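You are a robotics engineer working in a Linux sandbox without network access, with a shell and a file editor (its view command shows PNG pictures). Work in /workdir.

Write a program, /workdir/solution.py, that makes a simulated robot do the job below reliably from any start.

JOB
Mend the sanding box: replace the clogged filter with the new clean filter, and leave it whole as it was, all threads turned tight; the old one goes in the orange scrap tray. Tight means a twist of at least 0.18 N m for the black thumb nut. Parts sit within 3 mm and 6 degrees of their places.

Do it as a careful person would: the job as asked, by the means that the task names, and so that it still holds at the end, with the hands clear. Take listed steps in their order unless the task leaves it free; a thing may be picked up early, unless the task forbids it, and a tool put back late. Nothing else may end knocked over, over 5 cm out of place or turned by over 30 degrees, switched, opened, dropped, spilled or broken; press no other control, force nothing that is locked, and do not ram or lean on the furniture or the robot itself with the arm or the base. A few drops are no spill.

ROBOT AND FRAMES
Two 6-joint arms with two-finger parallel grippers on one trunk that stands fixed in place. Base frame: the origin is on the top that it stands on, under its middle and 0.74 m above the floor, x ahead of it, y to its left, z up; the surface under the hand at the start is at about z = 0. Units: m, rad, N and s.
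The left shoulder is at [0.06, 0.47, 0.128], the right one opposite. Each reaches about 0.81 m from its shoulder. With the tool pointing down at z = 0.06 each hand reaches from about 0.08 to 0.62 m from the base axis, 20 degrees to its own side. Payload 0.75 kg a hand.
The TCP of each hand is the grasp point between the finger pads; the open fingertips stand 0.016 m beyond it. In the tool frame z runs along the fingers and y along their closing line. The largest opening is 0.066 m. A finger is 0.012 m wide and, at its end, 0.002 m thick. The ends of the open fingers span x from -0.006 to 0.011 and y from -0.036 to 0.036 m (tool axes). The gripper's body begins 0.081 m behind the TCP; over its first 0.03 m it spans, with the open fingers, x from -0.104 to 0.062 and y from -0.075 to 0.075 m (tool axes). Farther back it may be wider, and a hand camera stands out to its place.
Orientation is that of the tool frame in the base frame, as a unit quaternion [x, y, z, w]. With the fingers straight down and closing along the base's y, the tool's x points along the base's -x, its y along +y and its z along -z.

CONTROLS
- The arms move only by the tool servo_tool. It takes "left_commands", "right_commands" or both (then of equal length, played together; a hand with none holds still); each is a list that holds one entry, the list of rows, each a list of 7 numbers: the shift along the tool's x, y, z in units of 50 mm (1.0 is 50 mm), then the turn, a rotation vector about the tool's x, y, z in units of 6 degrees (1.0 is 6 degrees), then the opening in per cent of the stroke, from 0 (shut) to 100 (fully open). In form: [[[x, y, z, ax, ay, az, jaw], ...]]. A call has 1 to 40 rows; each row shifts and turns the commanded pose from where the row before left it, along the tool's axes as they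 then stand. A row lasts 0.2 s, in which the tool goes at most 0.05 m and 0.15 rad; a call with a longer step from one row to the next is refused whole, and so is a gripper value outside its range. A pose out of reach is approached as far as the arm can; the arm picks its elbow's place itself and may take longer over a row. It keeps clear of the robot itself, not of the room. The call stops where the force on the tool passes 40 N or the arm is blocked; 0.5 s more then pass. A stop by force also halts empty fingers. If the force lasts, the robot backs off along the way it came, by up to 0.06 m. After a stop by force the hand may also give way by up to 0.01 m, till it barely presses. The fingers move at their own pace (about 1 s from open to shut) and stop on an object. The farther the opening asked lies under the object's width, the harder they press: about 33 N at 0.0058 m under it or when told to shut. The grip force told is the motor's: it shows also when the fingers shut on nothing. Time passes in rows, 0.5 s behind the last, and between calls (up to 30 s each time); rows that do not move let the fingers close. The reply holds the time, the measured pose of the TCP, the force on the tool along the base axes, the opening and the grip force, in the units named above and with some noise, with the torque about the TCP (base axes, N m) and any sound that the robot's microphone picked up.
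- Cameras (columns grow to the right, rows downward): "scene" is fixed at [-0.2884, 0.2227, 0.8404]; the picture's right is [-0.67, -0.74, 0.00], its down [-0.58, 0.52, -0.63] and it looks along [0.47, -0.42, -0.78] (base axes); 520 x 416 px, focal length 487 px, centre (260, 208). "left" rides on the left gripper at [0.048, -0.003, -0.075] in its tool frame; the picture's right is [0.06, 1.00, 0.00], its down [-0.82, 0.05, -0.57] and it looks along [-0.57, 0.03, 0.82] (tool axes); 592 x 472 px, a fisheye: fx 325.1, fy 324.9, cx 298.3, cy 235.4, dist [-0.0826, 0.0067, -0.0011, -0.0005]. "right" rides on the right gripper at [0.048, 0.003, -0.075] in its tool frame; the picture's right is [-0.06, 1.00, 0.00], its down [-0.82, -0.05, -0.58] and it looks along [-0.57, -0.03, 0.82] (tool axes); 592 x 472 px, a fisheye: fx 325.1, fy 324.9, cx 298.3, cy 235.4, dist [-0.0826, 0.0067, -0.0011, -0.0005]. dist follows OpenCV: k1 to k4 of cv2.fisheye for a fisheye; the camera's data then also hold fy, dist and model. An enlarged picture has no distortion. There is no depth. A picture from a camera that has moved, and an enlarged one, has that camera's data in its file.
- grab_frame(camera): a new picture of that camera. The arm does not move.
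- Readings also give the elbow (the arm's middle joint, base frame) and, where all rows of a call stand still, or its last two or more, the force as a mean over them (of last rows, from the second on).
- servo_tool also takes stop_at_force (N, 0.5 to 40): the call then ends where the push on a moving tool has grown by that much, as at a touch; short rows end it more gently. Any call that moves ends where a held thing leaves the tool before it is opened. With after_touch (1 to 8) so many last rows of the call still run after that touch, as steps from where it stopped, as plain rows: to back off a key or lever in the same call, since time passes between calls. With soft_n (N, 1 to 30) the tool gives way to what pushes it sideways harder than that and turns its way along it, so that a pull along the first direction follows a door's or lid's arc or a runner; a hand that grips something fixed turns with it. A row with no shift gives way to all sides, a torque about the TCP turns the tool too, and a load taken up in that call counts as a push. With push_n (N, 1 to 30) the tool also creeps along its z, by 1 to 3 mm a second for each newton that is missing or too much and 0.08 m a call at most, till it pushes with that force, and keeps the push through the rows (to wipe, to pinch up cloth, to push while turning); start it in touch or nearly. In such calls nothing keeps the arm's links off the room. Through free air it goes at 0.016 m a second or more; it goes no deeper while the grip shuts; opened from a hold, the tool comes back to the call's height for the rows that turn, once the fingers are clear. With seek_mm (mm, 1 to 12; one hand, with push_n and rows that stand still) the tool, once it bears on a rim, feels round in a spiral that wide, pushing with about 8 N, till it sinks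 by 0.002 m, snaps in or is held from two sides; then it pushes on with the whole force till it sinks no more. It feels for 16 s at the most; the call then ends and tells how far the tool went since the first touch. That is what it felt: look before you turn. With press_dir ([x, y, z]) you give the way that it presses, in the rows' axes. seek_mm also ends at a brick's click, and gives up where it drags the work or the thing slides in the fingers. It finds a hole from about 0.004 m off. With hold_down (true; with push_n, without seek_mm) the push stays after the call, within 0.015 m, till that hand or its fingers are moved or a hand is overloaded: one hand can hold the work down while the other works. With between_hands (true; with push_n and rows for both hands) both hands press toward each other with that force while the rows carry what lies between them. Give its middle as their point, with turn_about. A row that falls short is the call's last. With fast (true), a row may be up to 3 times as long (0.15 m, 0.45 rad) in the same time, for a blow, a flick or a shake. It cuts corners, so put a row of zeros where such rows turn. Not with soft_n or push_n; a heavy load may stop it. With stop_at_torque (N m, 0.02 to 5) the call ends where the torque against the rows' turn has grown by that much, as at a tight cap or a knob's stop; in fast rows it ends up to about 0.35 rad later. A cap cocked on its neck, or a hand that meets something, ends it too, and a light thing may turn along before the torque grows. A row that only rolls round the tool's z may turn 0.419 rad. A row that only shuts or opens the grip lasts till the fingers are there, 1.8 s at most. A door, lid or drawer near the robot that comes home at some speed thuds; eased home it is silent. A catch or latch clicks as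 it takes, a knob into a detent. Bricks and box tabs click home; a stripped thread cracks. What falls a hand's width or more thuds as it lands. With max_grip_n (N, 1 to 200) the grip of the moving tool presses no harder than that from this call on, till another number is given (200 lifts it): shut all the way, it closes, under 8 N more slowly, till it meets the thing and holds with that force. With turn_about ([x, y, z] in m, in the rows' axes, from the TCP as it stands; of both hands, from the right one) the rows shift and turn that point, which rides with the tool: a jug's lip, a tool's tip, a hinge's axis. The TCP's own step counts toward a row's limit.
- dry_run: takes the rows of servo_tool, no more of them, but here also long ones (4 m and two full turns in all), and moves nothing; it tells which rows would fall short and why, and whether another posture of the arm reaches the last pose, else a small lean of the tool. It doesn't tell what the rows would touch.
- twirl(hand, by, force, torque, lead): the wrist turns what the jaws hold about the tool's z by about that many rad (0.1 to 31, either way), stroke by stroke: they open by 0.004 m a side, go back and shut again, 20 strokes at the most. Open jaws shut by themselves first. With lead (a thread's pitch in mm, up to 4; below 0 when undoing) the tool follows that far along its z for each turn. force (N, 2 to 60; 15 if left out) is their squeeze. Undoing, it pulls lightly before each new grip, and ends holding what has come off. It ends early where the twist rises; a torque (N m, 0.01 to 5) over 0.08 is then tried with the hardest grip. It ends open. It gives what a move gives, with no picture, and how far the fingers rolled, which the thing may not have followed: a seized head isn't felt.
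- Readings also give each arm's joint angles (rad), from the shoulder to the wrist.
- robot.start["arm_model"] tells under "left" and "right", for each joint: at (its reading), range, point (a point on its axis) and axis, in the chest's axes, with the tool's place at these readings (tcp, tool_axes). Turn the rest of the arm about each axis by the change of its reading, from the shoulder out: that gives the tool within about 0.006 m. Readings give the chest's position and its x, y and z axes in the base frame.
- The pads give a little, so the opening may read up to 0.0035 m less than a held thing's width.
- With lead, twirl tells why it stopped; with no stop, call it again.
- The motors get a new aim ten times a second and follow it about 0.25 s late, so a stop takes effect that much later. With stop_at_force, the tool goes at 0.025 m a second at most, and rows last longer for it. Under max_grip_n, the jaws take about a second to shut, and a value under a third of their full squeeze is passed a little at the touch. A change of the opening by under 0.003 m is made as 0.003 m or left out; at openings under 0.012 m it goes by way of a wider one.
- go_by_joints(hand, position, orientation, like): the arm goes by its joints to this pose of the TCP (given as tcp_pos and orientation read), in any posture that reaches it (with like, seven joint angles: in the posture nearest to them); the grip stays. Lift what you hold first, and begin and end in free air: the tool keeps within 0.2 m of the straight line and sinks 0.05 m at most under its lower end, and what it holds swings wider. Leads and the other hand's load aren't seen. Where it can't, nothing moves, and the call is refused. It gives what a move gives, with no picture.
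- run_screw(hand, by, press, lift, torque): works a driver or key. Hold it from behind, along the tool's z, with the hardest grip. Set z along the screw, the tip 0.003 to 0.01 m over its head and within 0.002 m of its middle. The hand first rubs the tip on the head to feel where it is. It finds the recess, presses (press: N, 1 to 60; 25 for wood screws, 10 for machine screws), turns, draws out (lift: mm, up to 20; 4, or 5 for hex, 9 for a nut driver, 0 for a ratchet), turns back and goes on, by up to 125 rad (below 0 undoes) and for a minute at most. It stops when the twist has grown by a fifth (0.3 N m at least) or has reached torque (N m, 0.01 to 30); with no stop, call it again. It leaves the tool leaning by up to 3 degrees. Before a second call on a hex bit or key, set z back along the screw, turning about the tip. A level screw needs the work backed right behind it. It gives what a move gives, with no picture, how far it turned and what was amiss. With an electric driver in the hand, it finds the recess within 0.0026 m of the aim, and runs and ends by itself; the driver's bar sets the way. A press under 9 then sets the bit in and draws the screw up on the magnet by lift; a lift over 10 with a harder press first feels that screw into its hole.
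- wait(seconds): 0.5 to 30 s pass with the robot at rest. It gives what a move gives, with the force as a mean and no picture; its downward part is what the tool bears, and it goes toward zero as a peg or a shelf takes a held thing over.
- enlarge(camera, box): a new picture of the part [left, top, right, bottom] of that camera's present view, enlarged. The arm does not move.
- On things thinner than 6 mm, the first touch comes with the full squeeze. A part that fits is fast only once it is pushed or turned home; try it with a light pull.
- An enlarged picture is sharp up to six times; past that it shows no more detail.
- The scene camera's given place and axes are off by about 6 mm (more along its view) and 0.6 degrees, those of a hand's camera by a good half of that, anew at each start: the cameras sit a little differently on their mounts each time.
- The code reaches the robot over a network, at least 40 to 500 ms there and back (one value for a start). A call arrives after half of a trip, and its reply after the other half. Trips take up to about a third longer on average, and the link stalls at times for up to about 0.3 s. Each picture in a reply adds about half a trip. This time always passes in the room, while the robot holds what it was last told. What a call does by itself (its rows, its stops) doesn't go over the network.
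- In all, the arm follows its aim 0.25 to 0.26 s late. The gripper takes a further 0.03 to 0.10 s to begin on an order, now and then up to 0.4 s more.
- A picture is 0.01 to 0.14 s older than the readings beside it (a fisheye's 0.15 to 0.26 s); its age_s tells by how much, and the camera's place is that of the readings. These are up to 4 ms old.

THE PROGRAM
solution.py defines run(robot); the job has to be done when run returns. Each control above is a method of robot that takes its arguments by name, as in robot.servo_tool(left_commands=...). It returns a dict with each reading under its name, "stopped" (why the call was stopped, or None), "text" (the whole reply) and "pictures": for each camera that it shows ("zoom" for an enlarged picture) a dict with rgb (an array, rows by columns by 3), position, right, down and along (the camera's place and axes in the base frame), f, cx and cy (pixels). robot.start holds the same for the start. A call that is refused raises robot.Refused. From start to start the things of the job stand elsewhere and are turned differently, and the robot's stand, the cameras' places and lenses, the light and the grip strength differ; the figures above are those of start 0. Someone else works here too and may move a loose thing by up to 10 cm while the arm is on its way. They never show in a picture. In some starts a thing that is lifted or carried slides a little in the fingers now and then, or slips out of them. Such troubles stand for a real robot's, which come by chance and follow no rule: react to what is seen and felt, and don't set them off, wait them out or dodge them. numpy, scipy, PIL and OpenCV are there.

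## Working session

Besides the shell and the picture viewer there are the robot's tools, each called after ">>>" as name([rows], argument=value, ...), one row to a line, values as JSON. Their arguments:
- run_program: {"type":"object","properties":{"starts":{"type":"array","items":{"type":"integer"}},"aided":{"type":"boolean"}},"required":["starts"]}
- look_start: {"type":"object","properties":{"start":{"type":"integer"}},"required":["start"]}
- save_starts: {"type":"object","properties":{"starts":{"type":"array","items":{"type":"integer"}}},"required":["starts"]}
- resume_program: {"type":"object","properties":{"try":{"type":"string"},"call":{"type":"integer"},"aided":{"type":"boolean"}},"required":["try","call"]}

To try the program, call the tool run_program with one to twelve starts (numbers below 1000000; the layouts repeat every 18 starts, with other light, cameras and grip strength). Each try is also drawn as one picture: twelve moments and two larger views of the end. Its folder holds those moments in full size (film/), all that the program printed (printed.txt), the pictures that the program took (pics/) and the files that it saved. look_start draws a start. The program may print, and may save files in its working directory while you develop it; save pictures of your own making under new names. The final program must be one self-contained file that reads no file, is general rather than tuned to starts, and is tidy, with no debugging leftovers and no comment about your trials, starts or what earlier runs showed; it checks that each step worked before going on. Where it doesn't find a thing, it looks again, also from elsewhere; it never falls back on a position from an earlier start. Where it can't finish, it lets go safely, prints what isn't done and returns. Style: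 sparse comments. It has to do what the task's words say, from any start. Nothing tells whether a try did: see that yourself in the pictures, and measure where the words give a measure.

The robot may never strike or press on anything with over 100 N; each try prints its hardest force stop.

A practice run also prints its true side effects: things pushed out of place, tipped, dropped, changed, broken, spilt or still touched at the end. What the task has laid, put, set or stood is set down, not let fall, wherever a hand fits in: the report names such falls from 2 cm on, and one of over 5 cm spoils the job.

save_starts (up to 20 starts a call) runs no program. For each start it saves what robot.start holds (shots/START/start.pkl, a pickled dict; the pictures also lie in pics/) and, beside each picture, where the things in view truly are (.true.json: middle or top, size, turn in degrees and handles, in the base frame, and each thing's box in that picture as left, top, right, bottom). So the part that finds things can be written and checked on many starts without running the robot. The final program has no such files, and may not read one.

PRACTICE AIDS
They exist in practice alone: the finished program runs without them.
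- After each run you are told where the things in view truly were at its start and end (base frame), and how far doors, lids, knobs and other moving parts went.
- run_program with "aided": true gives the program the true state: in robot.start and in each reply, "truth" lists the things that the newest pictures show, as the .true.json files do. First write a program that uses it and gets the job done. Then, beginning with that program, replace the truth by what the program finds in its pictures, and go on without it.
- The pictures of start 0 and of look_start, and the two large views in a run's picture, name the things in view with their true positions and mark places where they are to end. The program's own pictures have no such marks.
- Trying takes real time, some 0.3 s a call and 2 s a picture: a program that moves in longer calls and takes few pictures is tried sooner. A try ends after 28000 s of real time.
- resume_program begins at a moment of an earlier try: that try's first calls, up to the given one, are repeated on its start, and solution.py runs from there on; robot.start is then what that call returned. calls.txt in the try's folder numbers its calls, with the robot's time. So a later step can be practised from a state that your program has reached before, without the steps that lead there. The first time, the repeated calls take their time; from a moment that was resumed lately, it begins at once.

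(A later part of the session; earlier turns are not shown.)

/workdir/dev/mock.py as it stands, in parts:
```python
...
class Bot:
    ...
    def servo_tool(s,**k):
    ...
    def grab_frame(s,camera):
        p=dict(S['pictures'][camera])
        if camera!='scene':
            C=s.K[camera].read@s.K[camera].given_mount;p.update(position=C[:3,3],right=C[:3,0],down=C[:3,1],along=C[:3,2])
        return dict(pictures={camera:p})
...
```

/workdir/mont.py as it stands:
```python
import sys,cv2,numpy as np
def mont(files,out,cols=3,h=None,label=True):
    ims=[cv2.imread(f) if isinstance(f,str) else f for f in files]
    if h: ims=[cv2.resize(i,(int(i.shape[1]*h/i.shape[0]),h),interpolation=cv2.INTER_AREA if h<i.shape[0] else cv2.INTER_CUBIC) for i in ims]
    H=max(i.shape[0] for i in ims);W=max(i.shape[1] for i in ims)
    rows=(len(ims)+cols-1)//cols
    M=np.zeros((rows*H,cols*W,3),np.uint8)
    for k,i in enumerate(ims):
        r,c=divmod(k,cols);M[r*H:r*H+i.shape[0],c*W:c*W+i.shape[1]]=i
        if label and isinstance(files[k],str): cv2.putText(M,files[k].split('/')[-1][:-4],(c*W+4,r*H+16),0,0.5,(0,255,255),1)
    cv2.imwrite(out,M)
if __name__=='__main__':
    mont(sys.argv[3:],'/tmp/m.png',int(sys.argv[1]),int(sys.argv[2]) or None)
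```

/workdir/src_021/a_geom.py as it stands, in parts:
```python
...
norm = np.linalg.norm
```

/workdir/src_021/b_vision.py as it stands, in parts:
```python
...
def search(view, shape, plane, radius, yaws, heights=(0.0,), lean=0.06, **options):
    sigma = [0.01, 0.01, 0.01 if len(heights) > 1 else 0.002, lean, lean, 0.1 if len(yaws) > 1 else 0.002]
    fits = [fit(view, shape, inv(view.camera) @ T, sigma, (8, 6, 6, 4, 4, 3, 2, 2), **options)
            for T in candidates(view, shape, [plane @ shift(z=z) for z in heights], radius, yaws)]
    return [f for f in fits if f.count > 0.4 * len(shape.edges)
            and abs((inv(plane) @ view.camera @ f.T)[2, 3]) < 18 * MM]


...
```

```bash
cd /workdir/runs && for d in 024_start* 025_start40[2-6]; do echo "== $d"; grep -E "lowered (left|right) nut|feels (left|right) nut|===== fitting and" $d/notes.txt | awk '/===== fitting and/{on=1} on' | cut -c1-230; done | head -150
```

```text
== 024_start214
484 630 ===== fitting and tightening the left nut
505 653 l feels left nut 0.77 75 [0.11 0.11 2.19 0.1  0.15 0.  ]
508 657 l feels left nut 0.71 73 [-0.02  0.08  2.47  0.05  0.18  0.  ]
522 671 l lowered left nut [0.04 0.16 7.62 0.03 0.08 0.08] aim 6.0 [ 0.   1.3 11.3] [([0.16, 0.034, 0.109], 58.0, 0), ([0.298, -0.136, 0.018], -148.0, 0)]
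525 674 l feels left nut 0.73 74 [-0.04  0.08  2.52  0.    0.38  0.  ]
538 685 l lowered left nut [-0.44 -0.18 -1.11 -0.46 -0.13 -0.03] aim -3.0 [-0.7 -2.6  6.9] [([0.16, 0.033, 0.1], 57.0, 0), ([0.298, -0.136, 0.018], -148.0, 0)]
632 842 ===== fitting and tightening the right nut
650 865 r feels right nut 0.84 76 [-0.6   0.03  0.53 -0.17 -0.39  0.  ]
653 869 r feels right nut 0.85 76 [-0.43 -0.02  0.15 -0.32 -0.42 -0.  ]
663 879 r lowered right nut [ 0.29  1.53  7.66  0.41 -0.07 -0.07] aim 6.0 [-0.7 -0.2  9.9] [([0.16, 0.033, 0.094], 41.0, 0), ([0.161, -0.121, 0.109], -149.0, 1)]
666 881 r feels right nut 0.85 76 [-0.44  0.    0.13 -0.42 -0.24 -0.  ]
678 892 r lowered right nut [ 0.5  -0.03 -0.22  0.18 -0.16  0.05] aim -1.5 [ 1.2  1.1 10.7] [([0.16, 0.033, 0.094], 41.0, 0), ([0.16, -0.123, 0.1], -149.0, 0)]
== 024_start216
534 678 ===== fitting and tightening the left nut
553 701 l feels left nut 0.74 76 [1.44 0.11 2.82 0.02 0.4  0.  ]
557 706 l feels left nut 0.73 74 [ 1.48  0.08  2.8  -0.06  1.    0.  ]
574 724 l lowered left nut [-0.88  0.17  0.03  0.11 -0.07  0.06] aim -1.5 [-1.   0.  12.6] [([0.16, 0.031, 0.1], -147.0, 0), ([0.299, -0.137, 0.018], -142.0, 0)]
664 879 ===== fitting and tightening the right nut
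683 904 r feels right nut 0.84 73 [-0.11 -0.19  2.87  0.26 -0.5  -0.  ]
686 908 r feels right nut 0.85 74 [-0.01 -0.23  2.67  0.29 -0.55 -0.  ]
699 922 r lowered right nut [-0.29  0.33  0.25  0.29 -0.05  0.14] aim 0.0 [ 0.8 -0.1 10.4] [([0.161, 0.031, 0.094], -166.0, 0), ([0.158, -0.125, 0.1], -142.0, 0)]
== 024_start218
493 700 ===== fitting and tightening the left nut
511 724 l feels left nut 0.73 76 [-0.18  0.07  0.12  0.21 -0.5  -0.  ]
514 729 l feels left nut 0.67 76 [-0.08  0.08 -0.08  0.26 -0.52 -0.  ]
523 740 l lowered left nut [ 0.15 -0.43  7.5  -0.23 -0.08  0.3 ] aim 6.0 [-0.3 -1.2  9. ] [([0.16, 0.032, 0.108], -142.0, 1), ([0.297, -0.138, 0.018], -142.0, 0)]
526 743 l feels left nut 0.69 76 [-0.13  0.04  0.06  0.25 -0.24  0.  ]
534 752 l lowered left nut [ 0.7  -1.36  7.88 -0.66 -0.15  0.12] aim 4.5 [ 0.4 -1.1  7.8] [([0.161, 0.031, 0.109], -142.0, 1), ([0.297, -0.138, 0.018], -142.0, 0)]
537 755 l feels left nut 0.66 76 [-0.11  0.06  0.03  0.21 -0.1   0.  ]
551 771 l lowered left nut [ 0.26  0.56 -0.96  0.12  0.06 -0.19] aim -3.0 [ 0.1 -0.3 13.4] [([0.16, 0.033, 0.1], -142.0, 0), ([0.297, -0.138, 0.018], -142.0, 0)]
636 932 ===== fitting and tightening the right nut
660 966 r feels right nut 0.79 75 [ 0.47  0.11 -1.42  0.21 -1.12 -0.  ]
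663 970 r feels right nut 0.81 79 [ 0.8   0.13 -2.17 -0.03 -1.39 -0.01]
679 987 r lowered right nut [-0.33  0.42 -0.14 -0.01 -0.06 -0.1 ] aim -1.5 [ 0.3  0.5 10. ] [([0.16, 0.032, 0.094], -163.0, 0), ([0.16, -0.124, 0.1], -143.0, 0)]
== 024_start219
526 671 ===== fitting and tightening the left nut
546 694 l feels left nut 0.76 74 [-0.76 -0.01  1.3   0.04  0.3  -0.  ]
549 698 l feels left nut 0.75 74 [-0.73 -0.02  1.31  0.05  0.4  -0.  ]
557 706 l lowered left nut [-0.46 -0.51  9.05  0.    0.03  0.24] aim 6.0 [-1.  1. 12.] [([0.161, 0.032, 0.108], -140.0, 1), ([0.301, -0.136, 0.018], -133.0, 0)]
560 709 l feels left nut 0.75 74 [-0.75  0.    1.38  0.05  0.78 -0.  ]
568 716 l lowered left nut [-0.25 -0.04  7.94 -0.23 -0.22 -0.1 ] aim 4.5 [-0.7  0.8  7.1] [([0.161, 0.033, 0.108], -140.0, 1), ([0.301, -0.136, 0.018], -133.0, 0)]
571 719 l feels left nut 0.73 74 [-0.79 -0.01  1.43  0.07  0.77 -0.  ]
584 733 l lowered left nut [-0.78  0.17 -0.85  0.09  0.03 -0.17] aim 1.5 [-1.4  0.4  8.5] [([0.16, 0.033, 0.1], -139.0, 0), ([0.301, -0.136, 0.018], -133.0, 0)]
677 890 ===== fitting and tightening the right nut
697 915 r feels right nut 0.77 73 [-0.01 -0.09 -1.21 -0.42 -0.53  0.  ]
700 919 r feels right nut 0.83 73 [ 0.23 -0.15 -1.85 -0.39 -1.04  0.  ]
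713 933 r lowered right nut [-0.81  0.95  0.14  0.09 -0.12 -0.23] aim -1.5 [ 1.   0.5 11.4] [([0.161, 0.032, 0.094], -157.0, 0), ([0.16, -0.124, 0.1], -135.0, 0)]
== 024_start221
455 619 ===== fitting and tightening the left nut
475 643 l feels left nut 0.69 75 [ 0.08  0.05  0.37  0.05 -1.03 -0.  ]
478 648 l feels left nut 0.68 73 [ 0.36 -0.02  0.23  0.09 -1.04  0.  ]
491 662 l lowered left nut [ 0.53 -1.14  8.07 -0.29 -0.08 -0.11] aim 4.5 [ 0.5 -2.  11. ] [([0.162, 0.033, 0.109], -138.0, 0), ([0.297, -0.133, 0.018], -142.0, 0)]
494 665 l feels left nut 0.7 73 [ 0.42 -0.01  0.11  0.09 -1.1   0.  ]
508 680 l lowered left nut [-0.53 -0.07 -0.13 -0.08  0.05  0.04] aim -1.5 [-0.8  1.3  7. ] [([0.16, 0.033, 0.1], -138.0, 0), ([0.297, -0.133, 0.018], -142.0, 0)]
608 847 ===== fitting and tightening the right nut
631 875 r feels right nut 0.74 72 [-0.38  0.12  2.09  0.04  0.58  0.  ]
634 879 r feels right nut 0.78 72 [-0.21  0.09  1.73 -0.15  0.35  0.  ]
646 895 r lowered right nut [ 0.78  0.02  7.15 -0.06 -0.18 -0.16] aim 6.0 [ 0.7 -1.7  8.3] [([0.16, 0.033, 0.094], -157.0, 0), ([0.161, -0.124, 0.109], -141.0, 1)]
649 897 r feels right nut 0.8 72 [-0.28  0.06  1.77 -0.21  0.36  0.  ]
658 908 r lowered right nut [ 2.02  0.1   7.14  0.1  -0.45  0.02] aim 7.5 [-0.4 -0.8  5.6] [([0.16, 0.033, 0.094], -157.0, 0), ([0.163, -0.124, 0.109], -141.0, 1)]
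661 911 r feels right nut 0.84 72 [-0.43  0.05  2.05 -0.28  0.4   0.  ]
669 919 r lowered right nut [ 0.11 -0.19  8.05  0.03 -0.21 -0.27] aim 6.0 [-0.3  1.1  5.6] [([0.16, 0.033, 0.094], -157.0, 0), ([0.161, -0.124, 0.108], -141.0, 1)]
672 921 r feels right nut 0.83 72 [-0.31  0.05  1.82 -0.33  0.39  0.  ]
686 937 r lowered right nut [-0.11  0.5   7.59  0.03 -0.12 -0.23] aim 6.0 [1.4 0.3 5.7] [([0.16, 0.033, 0.094], -157.0, 0), ([0.16, -0.122, 0.108], -141.0, 1)]
689 939 r feels right nut 0.81 72 [-0.4   0.04  2.   -0.39  0.48  0.  ]
706 956 r lowered right nut [ 0.44  0.23 -0.18  0.22  0.16 -0.22] aim -1.5 [0.  0.2 8.1] [([0.16, 0.033, 0.094], -157.0, 0), ([0.16, -0.123, 0.1], -140.0, 0)]
== 025_start402
466 682 ===== fitting and tightening the left nut
487 712 l feels left nut 0.71 76 [ 0.77  0.01 -0.37  0.04 -0.25 -0.  ]
490 716 l feels left nut 0.64 76 [ 0.79  0.   -0.45  0.   -0.5  -0.  ]
506 735 l lowered left nut [-0.72 -0.14  0.35  0.17  0.06 -0.03] aim -1.5 [-0.1 -2.4  6.8] []
602 912 ===== fitting and tightening the right nut
625 944 r feels right nut 0.84 75 [ 1.74 -0.21 -0.71 -0.03  0.57 -0.  ]
628 948 r feels right nut 0.9 76 [ 1.9  -0.27 -1.03 -0.07  0.34  0.  ]
640 966 r lowered right nut [ 0.19 -0.    7.66  0.23  0.09 -0.11] aim 6.0 [-0.2 -0.9 10.4] []
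643 969 r feels right nut 0.88 75 [ 2.   -0.28 -1.2  -0.1   0.41  0.  ]
651 979 r lowered right nut [ 0.45 -0.05  7.03 -0.05 -0.08 -0.03] aim 6.0 [-0.6 -0.7  6.7] []
654 982 r feels right nut 0.89 75 [ 1.97 -0.27 -1.1  -0.11  0.27  0.  ]
673 1004 r lowered right nut [-0.51  1.32 -1.2   0.24 -0.05 -0.05] aim -1.5 [-1.6  0.8  8.3] []
== 025_start403
466 726 ===== fitting and tightening the left nut
485 755 l feels left nut 0.74 75 [ 0.94  0.03  0.55 -0.21 -0.25  0.  ]
488 759 l feels left nut 0.71 75 [ 0.99  0.01  0.46 -0.26 -0.18 -0.  ]
503 780 l lowered left nut [ 0.32 -0.2   0.18  0.05 -0.06 -0.07] aim -3.0 [-1.1  1.3 11.7] []
594 957 ===== fitting and tightening the right nut
615 988 r feels right nut 0.85 74 [ 1.24 -0.23 -0.43 -0.08 -0.78  0.  ]
618 993 r feels right nut 0.88 74 [ 1.3  -0.25 -0.53 -0.08 -0.93  0.  ]
633 1011 r lowered right nut [-0.45  0.49 -0.7   0.12 -0.06  0.09] aim -1.5 [ 0.8  0.4 11. ] []
== 025_start404
510 773 ===== fitting and tightening the left nut
533 806 l feels left nut 0.73 77 [-0.99  0.04 -2.08 -0.07 -0.23  0.  ]
536 811 l feels left nut 0.65 75 [-1.06  0.03 -2.03 -0.01 -0.52  0.  ]
544 823 l lowered left nut [-1.31 -0.16  8.55 -0.   -0.05  0.  ] aim 7.5 [ 0.7 -3.4 10. ] []
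547 826 l feels left nut 0.66 76 [-0.98  0.04 -2.13  0.07 -0.47  0.  ]
559 842 l lowered left nut [-0.69 -0.46  8.38 -0.18 -0.04  0.14] aim 7.5 [-0.1 -0.9  7.1] []
562 846 l feels left nut 0.65 77 [-0.97  0.03 -2.15  0.09 -0.34  0.  ]
571 857 l lowered left nut [-0.61  0.88  8.28  0.16 -0.   -0.03] aim 6.0 [ 1.2  0.1 11.4] []
574 860 l feels left nut 0.67 77 [-0.98  0.03 -2.12  0.14 -0.34  0.  ]
583 872 l lowered left nut [ 1.39 -0.93  9.16 -0.31 -0.01 -0.01] aim 6.0 [-0.9  0.8  7.7] []
586 875 l feels left nut 0.66 76 [-0.98  0.04 -2.06  0.18 -0.29  0.  ]
599 891 l lowered left nut [ 0.28 -0.26  8.23 -0.06 -0.   -0.14] aim 6.0 [ 0.8  0.2 10.4] []
602 894 l feels left nut 0.67 76 [-0.99  0.03 -2.04  0.2  -0.15  0.  ]
618 912 l lowered left nut [-0.38  0.13  0.78 -0.25 -0.    0.01] aim -1.5 [ 0.3 -0.3 12.4] []
710 1088 ===== fitting and tightening the right nut
732 1122 r feels right nut 0.78 77 [ 0.18 -0.28 -0.18  0.05  0.54 -0.  ]
735 1126 r feels right nut 0.83 76 [ 0.22 -0.25 -0.29  0.26  0.66 -0.  ]
753 1148 r lowered right nut [-1.01  0.35 -0.03  0.19  0.1   0.  ] aim -1.5 [-1.7  1.7  9. ] []
== 025_start405
479 677 ===== fitting and tightening the left nut
498 703 l feels left nut 0.69 74 [-0.72  0.1   0.51 -0.05 -0.12  0.  ]
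501 707 l feels left nut 0.69 74 [-0.64  0.08  0.43 -0.14  0.07 -0.  ]
516 723 l lowered left nut [-0.15 -0.46  0.25 -0.27 -0.21  0.03] aim -1.5 [-0.6  0.3  8.3] []
610 890 ===== fitting and tightening the right nut
632 920 r feels right nut 0.8 75 [-0.24  0.04 -1.05 -0.32 -0.11  0.  ]
636 925 r feels right nut 0.83 75 [ 0.03 -0.01 -1.71 -0.47  0.09 -0.  ]
645 936 r lowered right nut [ 0.91  0.41  8.31  0.1  -0.27 -0.09] aim 7.5 [ 0.4 -0.7  9.5] []
648 939 r feels right nut 0.85 75 [-0.09  0.01 -1.41 -0.57  0.04 -0.  ]
661 952 r lowered right nut [-0.85 -0.13 -0.24  0.08  0.08 -0.15] aim -1.5 [ 0.4  1.1 10. ] []
== 025_start406
457 636 ===== fitting and tightening the left nut
490 683 l feels left nut 0.61 77 [ 1.77  0.07  1.3   0.32 -0.87 -0.  ]
493 688 l feels left nut 0.7 75 [ 1.8   0.06  1.36  0.3  -0.92 -0.  ]
506 703 l lowered left nut [ 0.42 -0.61  8.54 -0.28 -0.04 -0.08] aim 7.5 [-0.3 -0.4 12.8] []
509 706 l feels left nut 0.69 76 [ 1.81  0.06  1.32  0.24 -0.73 -0.  ]
524 725 l lowered left nut [-0.97 -0.38 -0.19 -0.42 -0.11 -0.03] aim -4.5 [-0.8 -1.4  6.6] []
613 891 ===== fitting and tightening the right nut
635 920 r feels right nut 0.78 75 [-0.7   0.05 -0.56 -0.15  0.42 -0.  ]
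638 925 r feels right nut 0.81 75 [-0.51 -0.02 -1.02 -0.24  0.22  0.  ]
651 939 r lowered right nut [-0.7   0.5  -0.3   0.07 -0.07 -0.06] aim 0.0 [0.3 1.2 5.7] []
```

```bash
cd /workdir && cat runs/026_start731/printed.txt; ls runs/026_start731/pics | tail -70 | tr '\n' ' '; cat dev/t52.py; head -c 600 runs/026_start731/calls.txt; wc -l runs/026_start731/calls.txt
```

```text
Trying again: lost sight of the left nut.
Trying again: the left nut is not to be seen on its stud.
Trying again: the left nut is not to be seen on its stud.
Trying again: the left nut is not to be seen on its stud.
Trying again: the left nut is not to be seen on its stud.
Stopping: the left nut is not to be seen on its stud.
Not done: fitting and tightening the left nut, fitting and tightening the right nut.
834_left.json 834_left.png 837_left.json 837_left.png 848_left.json 848_left.png 851_left.json 851_left.png 861_left.json 861_left.png 863_left.json 863_left.png 876_left.json 876_left.png 878_left.json 878_left.png 890_left.json 890_left.png 892_left.json 892_left.png 902_left.json 902_left.png 904_left.json 904_left.png 912_left.json 912_left.png 914_left.json 914_left.png 923_left.json 923_left.png 925_left.json 925_left.png 947_left.json 947_left.png 948_left.json 948_left.png 953_left.json 953_left.png 954_left.json 954_left.png 956_left.json 956_left.png 957_left.json 957_left.png 963_left.json 963_left.png 966_left.json 966_left.png 968_left.json 968_left.png 970_left.json 970_left.png 973_left.json 973_left.png 975_left.json 975_left.png 979_left.json 979_left.png 985_left.json 985_left.png 986_left.json 986_left.png 989_left.json 989_left.png 990_left.json 990_left.png 995_left.json 995_left.png 996_left.json 996_left.png exec(open('/workdir/dev/lib.py').read())
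COVERED = GRILLE.shifted(0, 0, PLATE)
d='/workdir/runs/026_start731/pics/'
a=fake(731,'left')
def show(n,op):
    p=pic(d+'%03d_left.png'%n); a.opening=op; a.robot.grab_frame=lambda camera:dict(pictures={camera:p})
show(4,0.0659); print(a.calibrate(), to_vector(inv(a.given_mount)@a.mount)*UNITS)
FINE = np.arange(-4, 5, 2) * MM
held=inv(downward((0,0,7*MM),0))
F=[]
for n in (668,673,677,688,690,705,708,716,718,729,733,743):
    show(n,0.0262); v=a.look(); prior=inv(a.mount)@held
    fits=[fit(v,NUT,prior,[0.003,0.001,0.003,0.01,0.03,0.002],(4,3,2,2),prior@shift(x,0,z),contrast=3.) for x in FINE for z in np.arange(-8,5,2)*MM]
    b=best_of(fits); held=a.mount@b.T
    fit(v,NUT,b.T,[1e-5]*6,(2,),contrast=3.); m=[v.marks]
    tool=v.camera@inv(a.mount)
    bp=b.T@shift(STUD_X,0,-(PLATE+NUT_HEIGHT+THREAD)-0.016)
    if n==668: continue
    box=best_of(fit(v,COVERED,bp,[0.01]*3+[0.05]*3,start=bp@shift(x*MM,y*MM,z*MM),others=[(NUT,b.T)]) for x in (-4,0,4) for y in (-4,0,4) for z in (-20,-10,0,10))
    rel=inv(box.T@shift(-STUD_X,0,PLATE+NUT_HEIGHT+THREAD))@b.T
    print(n,'held %.2f'%b.share,to_vector(downward((0,0,7*MM),0)@held)*UNITS,'box %.2f'%box.share,'nut over start of thread',to_vector(rel)*UNITS,'tcp z %.1f'%(tool[2,3]*1e3))
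    if n in (673,677,729): cv2.imwrite(f'/tmp/f{n}.png',draw(v,3,0.55,m)[330:930,560:1240]);F.append(f'/tmp/f{n}.png')
mont(F,'/tmp/m.png',3,420)
1 3.7 s servo_tool
2 5.8 s servo_tool
3 6.0 s grab_frame
4 7.7 s servo_tool
5 9.5 s servo_tool
6 11.2 s servo_tool
7 13.3 s servo_tool
8 13.7 s grab_frame
9 15.4 s servo_tool
10 16.9 s servo_tool
11 17.2 s grab_frame
12 21.6 s servo_tool
13 21.8 s grab_frame
14 27.0 s servo_tool
15 27.2 s grab_frame
16 29.3 s servo_tool
17 31.9 s servo_tool
18 33.0 s servo_tool
19 34.2 s servo_tool
20 37.5 s servo_tool
21 37.8 s grab_frame
22 41.9 s servo_tool
23 42.1 s grab_frame
24 46.1 s servo_tool
25 46.3 s grab_frame
26 49.2 s servo_tool
27 50.5 s servo_tool
28 50.8 s grab_frame
29 53.1 s servo_tool
30 531045 runs/026_start731/calls.txt
```

```bash
cd /workdir && python3 mont.py 3 400 runs/026_start731/pics/{718,729,733,743}_left.png $(ls runs/026_start731/pics/7[4-7]*_left.png | sed -n 2,3p); sed -n 700,745p runs/026_start731/calls.txt | tr '\n' ';'
```

```text
700 1052.5 s servo_tool;701 1053.5 s servo_tool;702 1055.2 s servo_tool;703 1056.4 s servo_tool;704 1057.8 s servo_tool;705 1058.7 s servo_tool;706 1059.6 s servo_tool;707 1061.2 s servo_tool;708 1062.1 s servo_tool;709 1063.2 s servo_tool;710 1064.6 s servo_tool;711 1065.5 s servo_tool;712 1067.5 s servo_tool;713 1067.7 s grab_frame;714 1069.4 s servo_tool;715 1069.7 s grab_frame;716 1071.3 s servo_tool;717 1072.9 s servo_tool;718 1074.7 s servo_tool;719 1075.6 s servo_tool;720 1076.5 s servo_tool;721 1077.9 s servo_tool;722 1079.3 s servo_tool;723 1080.2 s servo_tool;724 1082.2 s servo_tool;725 1082.5 s grab_frame;726 1084.1 s servo_tool;727 1084.3 s grab_frame;728 1086.3 s servo_tool;729 1087.4 s servo_tool;730 1088.3 s servo_tool;731 1089.3 s servo_tool;732 1090.2 s servo_tool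;733 1091.2 s servo_tool;734 1092.1 s servo_tool;735 1093.1 s servo_tool;736 1095.0 s servo_tool;737 1095.3 s grab_frame;738 1096.9 s servo_tool;739 1098.3 s servo_tool;740 1099.2 s servo_tool;741 1099.5 s grab_frame;742 1101.3 s servo_tool;743 1102.4 s servo_tool;744 1104.1 s servo_tool;745 1105.2 s servo_tool;
```

View /tmp/m.png

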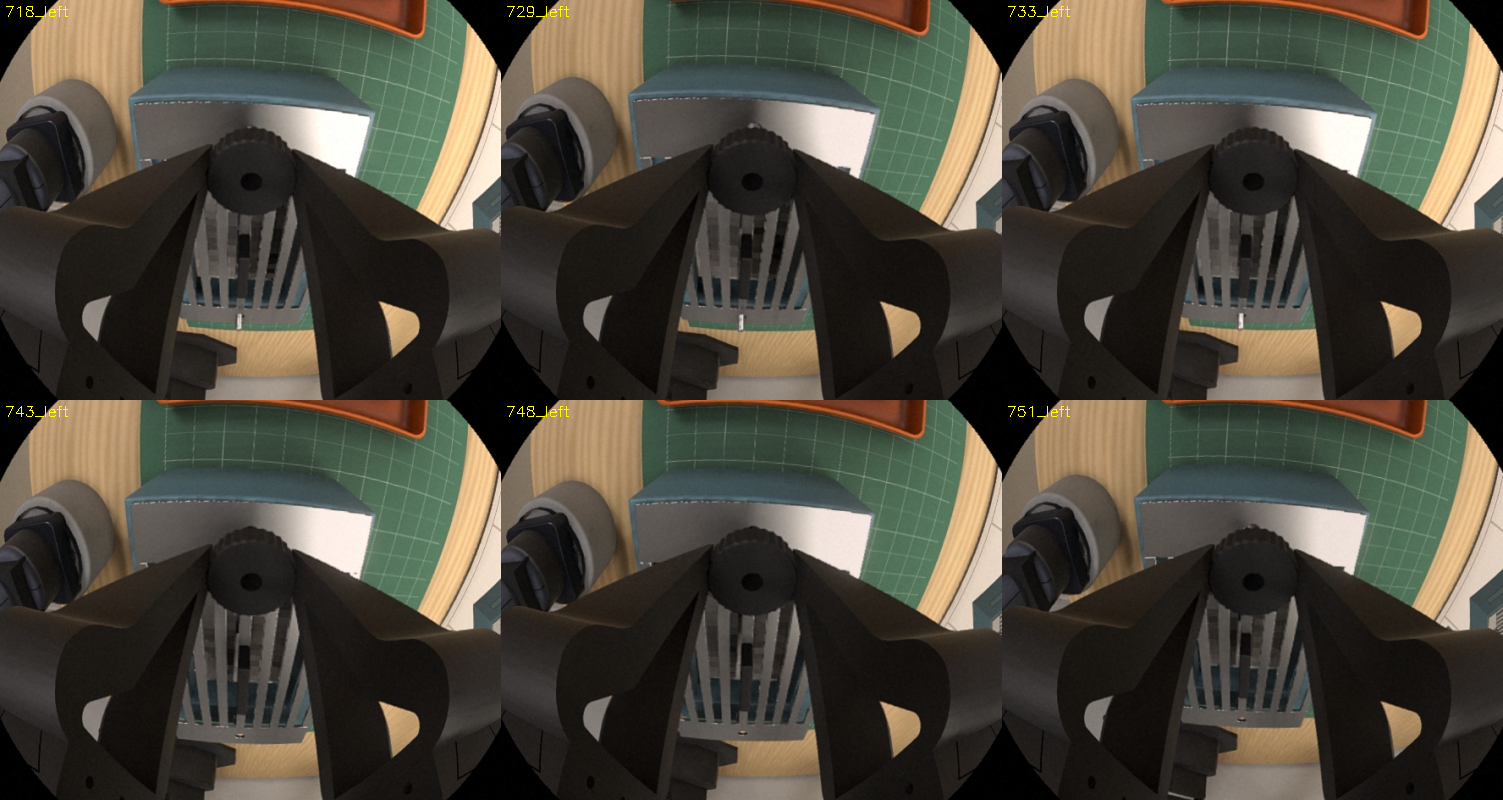

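```bash
cd /workdir && cat > solution.py <<'E'
import numpy as np
np.set_printoptions(precision=4, suppress=True)
def nuts(robot, cam):
    r = robot.grab_frame(camera=cam)
    print([(t['name'], t['centre'], t['tilt']) for t in r.get('truth', []) if 'nut' in t['name'] or 'box' in t['name'] or 'grille' in t['name']])
def run(robot):
    h = 'right'
    print(robot.start[h + '_tcp_pos'], robot.start[h + '_wrist_force'], robot.start['clock'])
    nuts(robot, h)
    r = robot.servo_tool(**{h + '_commands': [[[0, 0, 0, 0, 0, 0, 0]] * 2]}, push_n=6, seek_mm=3)
    print(r['text'])
    nuts(robot, h)
E
sed -n 640,650p runs/024_start221/calls.txt
```

```text
640 887.7 s servo_tool
641 889.2 s servo_tool
642 890.0 s servo_tool
643 891.1 s servo_tool
644 892.1 s servo_tool
645 893.3 s servo_tool
646 894.7 s servo_tool
647 895.6 s servo_tool
648 897.2 s servo_tool
649 897.3 s grab_frame
650 898.4 s servo_tool
```

>>> resume_program(try="024_start221", call=646, aided=true)

```text
start 221: the program ran to its end; ended at 901 s after 3 calls; force stops 0; side effects: sander nut is still touched; picture: runs/027_start221/film.png
truly, at the start (base frame, m): clean filter middle [0.165, -0.328, 0.029], turned -48.0 degrees; slatted grille middle [0.16, -0.045, 0.095], turned -90.0 degrees; black thumb nut middle [0.16, 0.033, 0.094], turned -90.0 degrees; black thumb nut middle [0.16, -0.123, 0.094], turned -90.0 degrees; clogged filter middle [0.16, -0.045, 0.062], turned -90.0 degrees; scrap tray top [0.185, 0.155, 0.014], turned -90.0 degrees; sanding box middle [0.175, -0.045, 0.056], turned -90.0 degrees; repair board middle [0.21, -0.045, 0.005], turned -90.0 degrees; orange scrap tray middle [0.185, 0.155, 0.023], turned -90.0 degrees; sanding box leaflet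 middle [0.514, -0.125, 0.133], turned -80.0 degrees
truly, at the end (base frame, m): clean filter middle [0.16, -0.046, 0.062], turned -90.0 degrees; slatted grille middle [0.161, -0.045, 0.095], turned -90.0 degrees; black thumb nut middle [0.16, 0.033, 0.094], turned -157.0 degrees; black thumb nut middle [0.16, -0.123, 0.101], turned -139.0 degrees; clogged filter middle [0.183, 0.154, 0.034], turned -1.0 degrees; scrap tray top [0.185, 0.155, 0.014], turned -90.0 degrees; sanding box middle [0.175, -0.045, 0.056], turned -90.0 degrees; repair board middle [0.21, -0.045, 0.005], turned -90.0 degrees; orange scrap tray middle [0.185, 0.155, 0.023], turned -90.0 degrees; sanding box leaflet middle [0.514, -0.125, 0.133], turned -80.0 degrees; folded blue t-shirt middle [0.31, 0.653, 0.031], turned -89.0 degrees; folded blue t-shirt middle [0.313, 0.657, 0.01], turned -91.0 degrees
[0.1544, -0.111, 0.1224] [0.5, -1.7, 7.9] 894.7
[('slatted grille', [0.161, -0.045, 0.094], 0), ('black thumb nut', [0.16, 0.033, 0.094], 0), ('black thumb nut', [0.161, -0.124, 0.109], 1), ('sanding box', [0.175, -0.045, 0.056], 0), ('sanding box leaflet', [0.514, -0.125, 0.133], 0)]
clock: 901.0
left_tcp_pos: [0.2374, 0.3321, 0.2235]
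left_orientation: [-0.028, 0.999, -0.01, -0.02]
left_wrist_force: [0.3, -0.1, 0.4]
left_mean force: [0.51, -0.43, 0.1]
left_moment: [0.07, 0.08, 0.02]
left_opening: 0.0403
left_finger_force: 0.0
left_joint angles: [0.625, -0.431, 0.0, 2.011, 0.04, 1.583, 0.681]
left_elbow: [0.0018, 0.512, 0.4249]
right_tcp_pos: [0.1536, -0.1096, 0.1139]
right_orientation: [-0.704, 0.71, 0.017, 0.02]
right_wrist_force: [-1.0, 0.7, -3.1]
right_mean force: [-0.5, -2.18, 7.88]
right_moment: [0.22, -0.19, -0.03]
right_opening: 0.0264
right_finger_force: 32.7
right_joint angles: [1.311, 0.079, 0.0, 1.864, 0.01, 1.147, -0.255]
right_elbow: [0.0809, -0.3901, 0.422]
right joints allow a turn about the tool's z of: [3.316, -2.793]
the right tool went since the first touch: [-0.0009, 0.0015, -0.0085]
chest position: [-0.0001, -0.0, 0.128]
chest axes: [[1.0, 0.0, 0.0], [0.0, 1.0, 0.0], [0.0, 0.0, 1.0]]
stopped in row 2 (right hand): it sank and bears again, or is held from two sides; the commanded pose is now the measured one
[('slatted grille', [0.161, -0.045, 0.095], 0), ('black thumb nut', [0.16, 0.033, 0.094], 0), ('black thumb nut', [0.16, -0.123, 0.1], 0), ('sanding box', [0.175, -0.045, 0.056], 0), ('sanding box leaflet', [0.514, -0.125, 0.133], 0)]
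```

```bash
cd /workdir && cat > dev/t60.py <<'E'
import glob,re,numpy as np
np.set_printoptions(precision=1,suppress=True,linewidth=200)
num=lambda s:np.array([float(x) for x in re.findall(r'-?\d+\.?\d*(?:e-?\d+)?',s)])
for d in sorted(glob.glob('/workdir/runs/02[0-5]_start*/notes.txt')+glob.glob('/workdir/runs/017_start*/notes.txt')):
    step=None;S={}
    stop=False
    for l in open(d):
        if '=====' in l: step=l.split('===== ')[1].strip(); S.setdefault(step,[]); stop=False; feel=False
        elif step and ('stroke' in l or 'nut height' in l): stop=True
        elif step and 'feels' in l: feel=True
        elif step and 'sees box' in l and not stop and (feel or 'taking' in step):
            m=re.search(r'\[(.*?)\] (\S+) tilt (\S+) err \[(.*?)\]',l)
            if m and float(l.split()[5])>0.38: S[step].append(np.r_[num(m[1]),num(m[4])])
    out=[]
    for side in ('left','right'):
        a=S.get(f'taking off the {side} nut');b=S.get(f'fitting and tightening the {side} nut')
        if a and b:
            D=np.array(b)-a[-1]
            out.append('%s dz %5.1f..%5.1f lean max %.1f'%(side[0],D[:,2].min(),D[:,2].max(),np.linalg.norm(D[:,3:5],axis=1).max()))
    print(d.split('/')[3],*out)
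E
python3 dev/t60.py
```

```text
017_start108 l dz   0.8..  0.8 lean max 0.3 r dz   0.1..  0.6 lean max 0.1
017_start109 l dz  -0.3..  0.2 lean max 0.1 r dz   0.0..  0.2 lean max 0.4
017_start110 l dz  -0.5..  0.2 lean max 0.3 r dz  -0.4..  0.4 lean max 0.8
017_start111 l dz   0.0..  0.4 lean max 0.5 r dz  -0.1..  0.2 lean max 0.5
017_start112 l dz  -1.3.. -0.4 lean max 0.4 r dz   0.1..  0.2 lean max 0.1
017_start113 l dz   0.3..  1.5 lean max 0.2 r dz   0.7..  0.8 lean max 0.6
017_start114 l dz  -0.8..  0.5 lean max 0.2 r dz  -0.8.. -0.3 lean max 0.4
017_start115 l dz  -0.5.. -0.1 lean max 0.2 r dz  -1.0.. -0.2 lean max 0.8
017_start116 l dz  -0.9..  1.2 lean max 0.3 r dz  -0.2..  0.5 lean max 0.4
017_start117 l dz  -0.5.. -0.0 lean max 0.2 r dz  -0.2.. -0.0 lean max 0.4
017_start118 l dz  -0.9.. -0.6 lean max 0.2 r dz  -0.2..  1.0 lean max 0.5
017_start119 l dz  -1.3..  0.1 lean max 0.2 r dz  -1.7..  0.6 lean max 0.7
020_start11
020_start13
020_start20
020_start21
020_start23
020_start25
020_start34
020_start8
021_start33
021_start36 l dz  -0.7..  0.7 lean max 0.5 r dz  -0.5..  0.1 lean max 0.2
021_start37 l dz  -1.0.. -0.2 lean max 0.3 r dz  -1.0.. -0.2 lean max 0.3
021_start38 l dz   0.3..  0.8 lean max 0.2 r dz   0.4..  1.9 lean max 0.9
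021_start39 l dz  -0.7.. -0.4 lean max 0.4 r dz   0.3..  0.7 lean max 0.5
021_start40 l dz  -1.2.. -0.1 lean max 0.2 r dz  -0.6..  1.9 lean max 0.7
021_start41 l dz  -1.7..  1.4 lean max 0.4 r dz  -2.2..  2.4 lean max 4.7
021_start42 l dz  -1.8..  0.2 lean max 0.4
022_start33 l dz  -0.2..  0.2 lean max 0.2 r dz  -1.0.. -0.4 lean max 0.2
022_start37 l dz  -0.8..  0.4 lean max 0.3 r dz  -0.6..  0.2 lean max 0.3
022_start38
022_start40 l dz  -2.3.. -0.7 lean max 0.8 r dz   0.9..  1.7 lean max 0.4
022_start41 l dz  -1.4..  1.9 lean max 0.6 r dz  -0.7..  0.5 lean max 0.6
022_start42 l dz  -0.6..  0.0 lean max 0.3 r dz   0.4..  0.8 lean max 0.7
024_start214 l dz  -1.6..  1.7 lean max 0.4 r dz  -1.7.. -1.1 lean max 0.8
024_start216 l dz  -1.4.. -0.3 lean max 0.4 r dz   1.0..  1.5 lean max 0.5
024_start218 l dz  -0.7..  0.6 lean max 0.2 r dz  -0.6.. -0.1 lean max 0.7
024_start219 l dz  -2.0..  0.6 lean max 0.4 r dz  -0.7..  0.5 lean max 0.4
024_start221 l dz   0.2..  0.4 lean max 0.2 r dz  -1.2..  0.2 lean max 0.6
025_start402 l dz   0.5..  0.6 lean max 0.3 r dz   0.1..  1.0 lean max 0.3
025_start403 l dz  -0.1..  0.3 lean max 0.2 r dz  -0.0..  0.3 lean max 0.4
025_start404 l dz  -1.2.. -0.2 lean max 0.3 r dz  -0.8.. -0.1 lean max 0.6
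025_start405 l dz   0.0..  0.1 lean max 0.2 r dz  -0.8..  0.4 lean max 0.6
025_start406 l dz  -0.0..  0.8 lean max 0.3 r dz   0.2..  0.2 lean max 0.4
025_start407 l dz  -0.9.. -0.2 lean max 0.2 r dz  -0.9..  0.1 lean max 1.1
025_start408 l dz  -0.1..  0.3 lean max 0.3 r dz  -0.1..  0.1 lean max 0.5
025_start409 l dz  -0.2.. -0.0 lean max 0.3 r dz   0.3..  0.7 lean max 0.4
025_start410 l dz  -1.2..  0.2 lean max 0.3 r dz  -0.2..  0.5 lean max 0.6
025_start411 l dz  -0.9..  0.2 lean max 0.6 r dz  -0.2..  0.7 lean max 0.4
025_start412 l dz  -0.1..  0.2 lean max 0.2 r dz  -0.1..  0.1 lean max 0.4
025_start413 l dz  -1.7.. -0.2 lean max 0.3 r dz  -1.4.. -0.5 lean max 0.3
```

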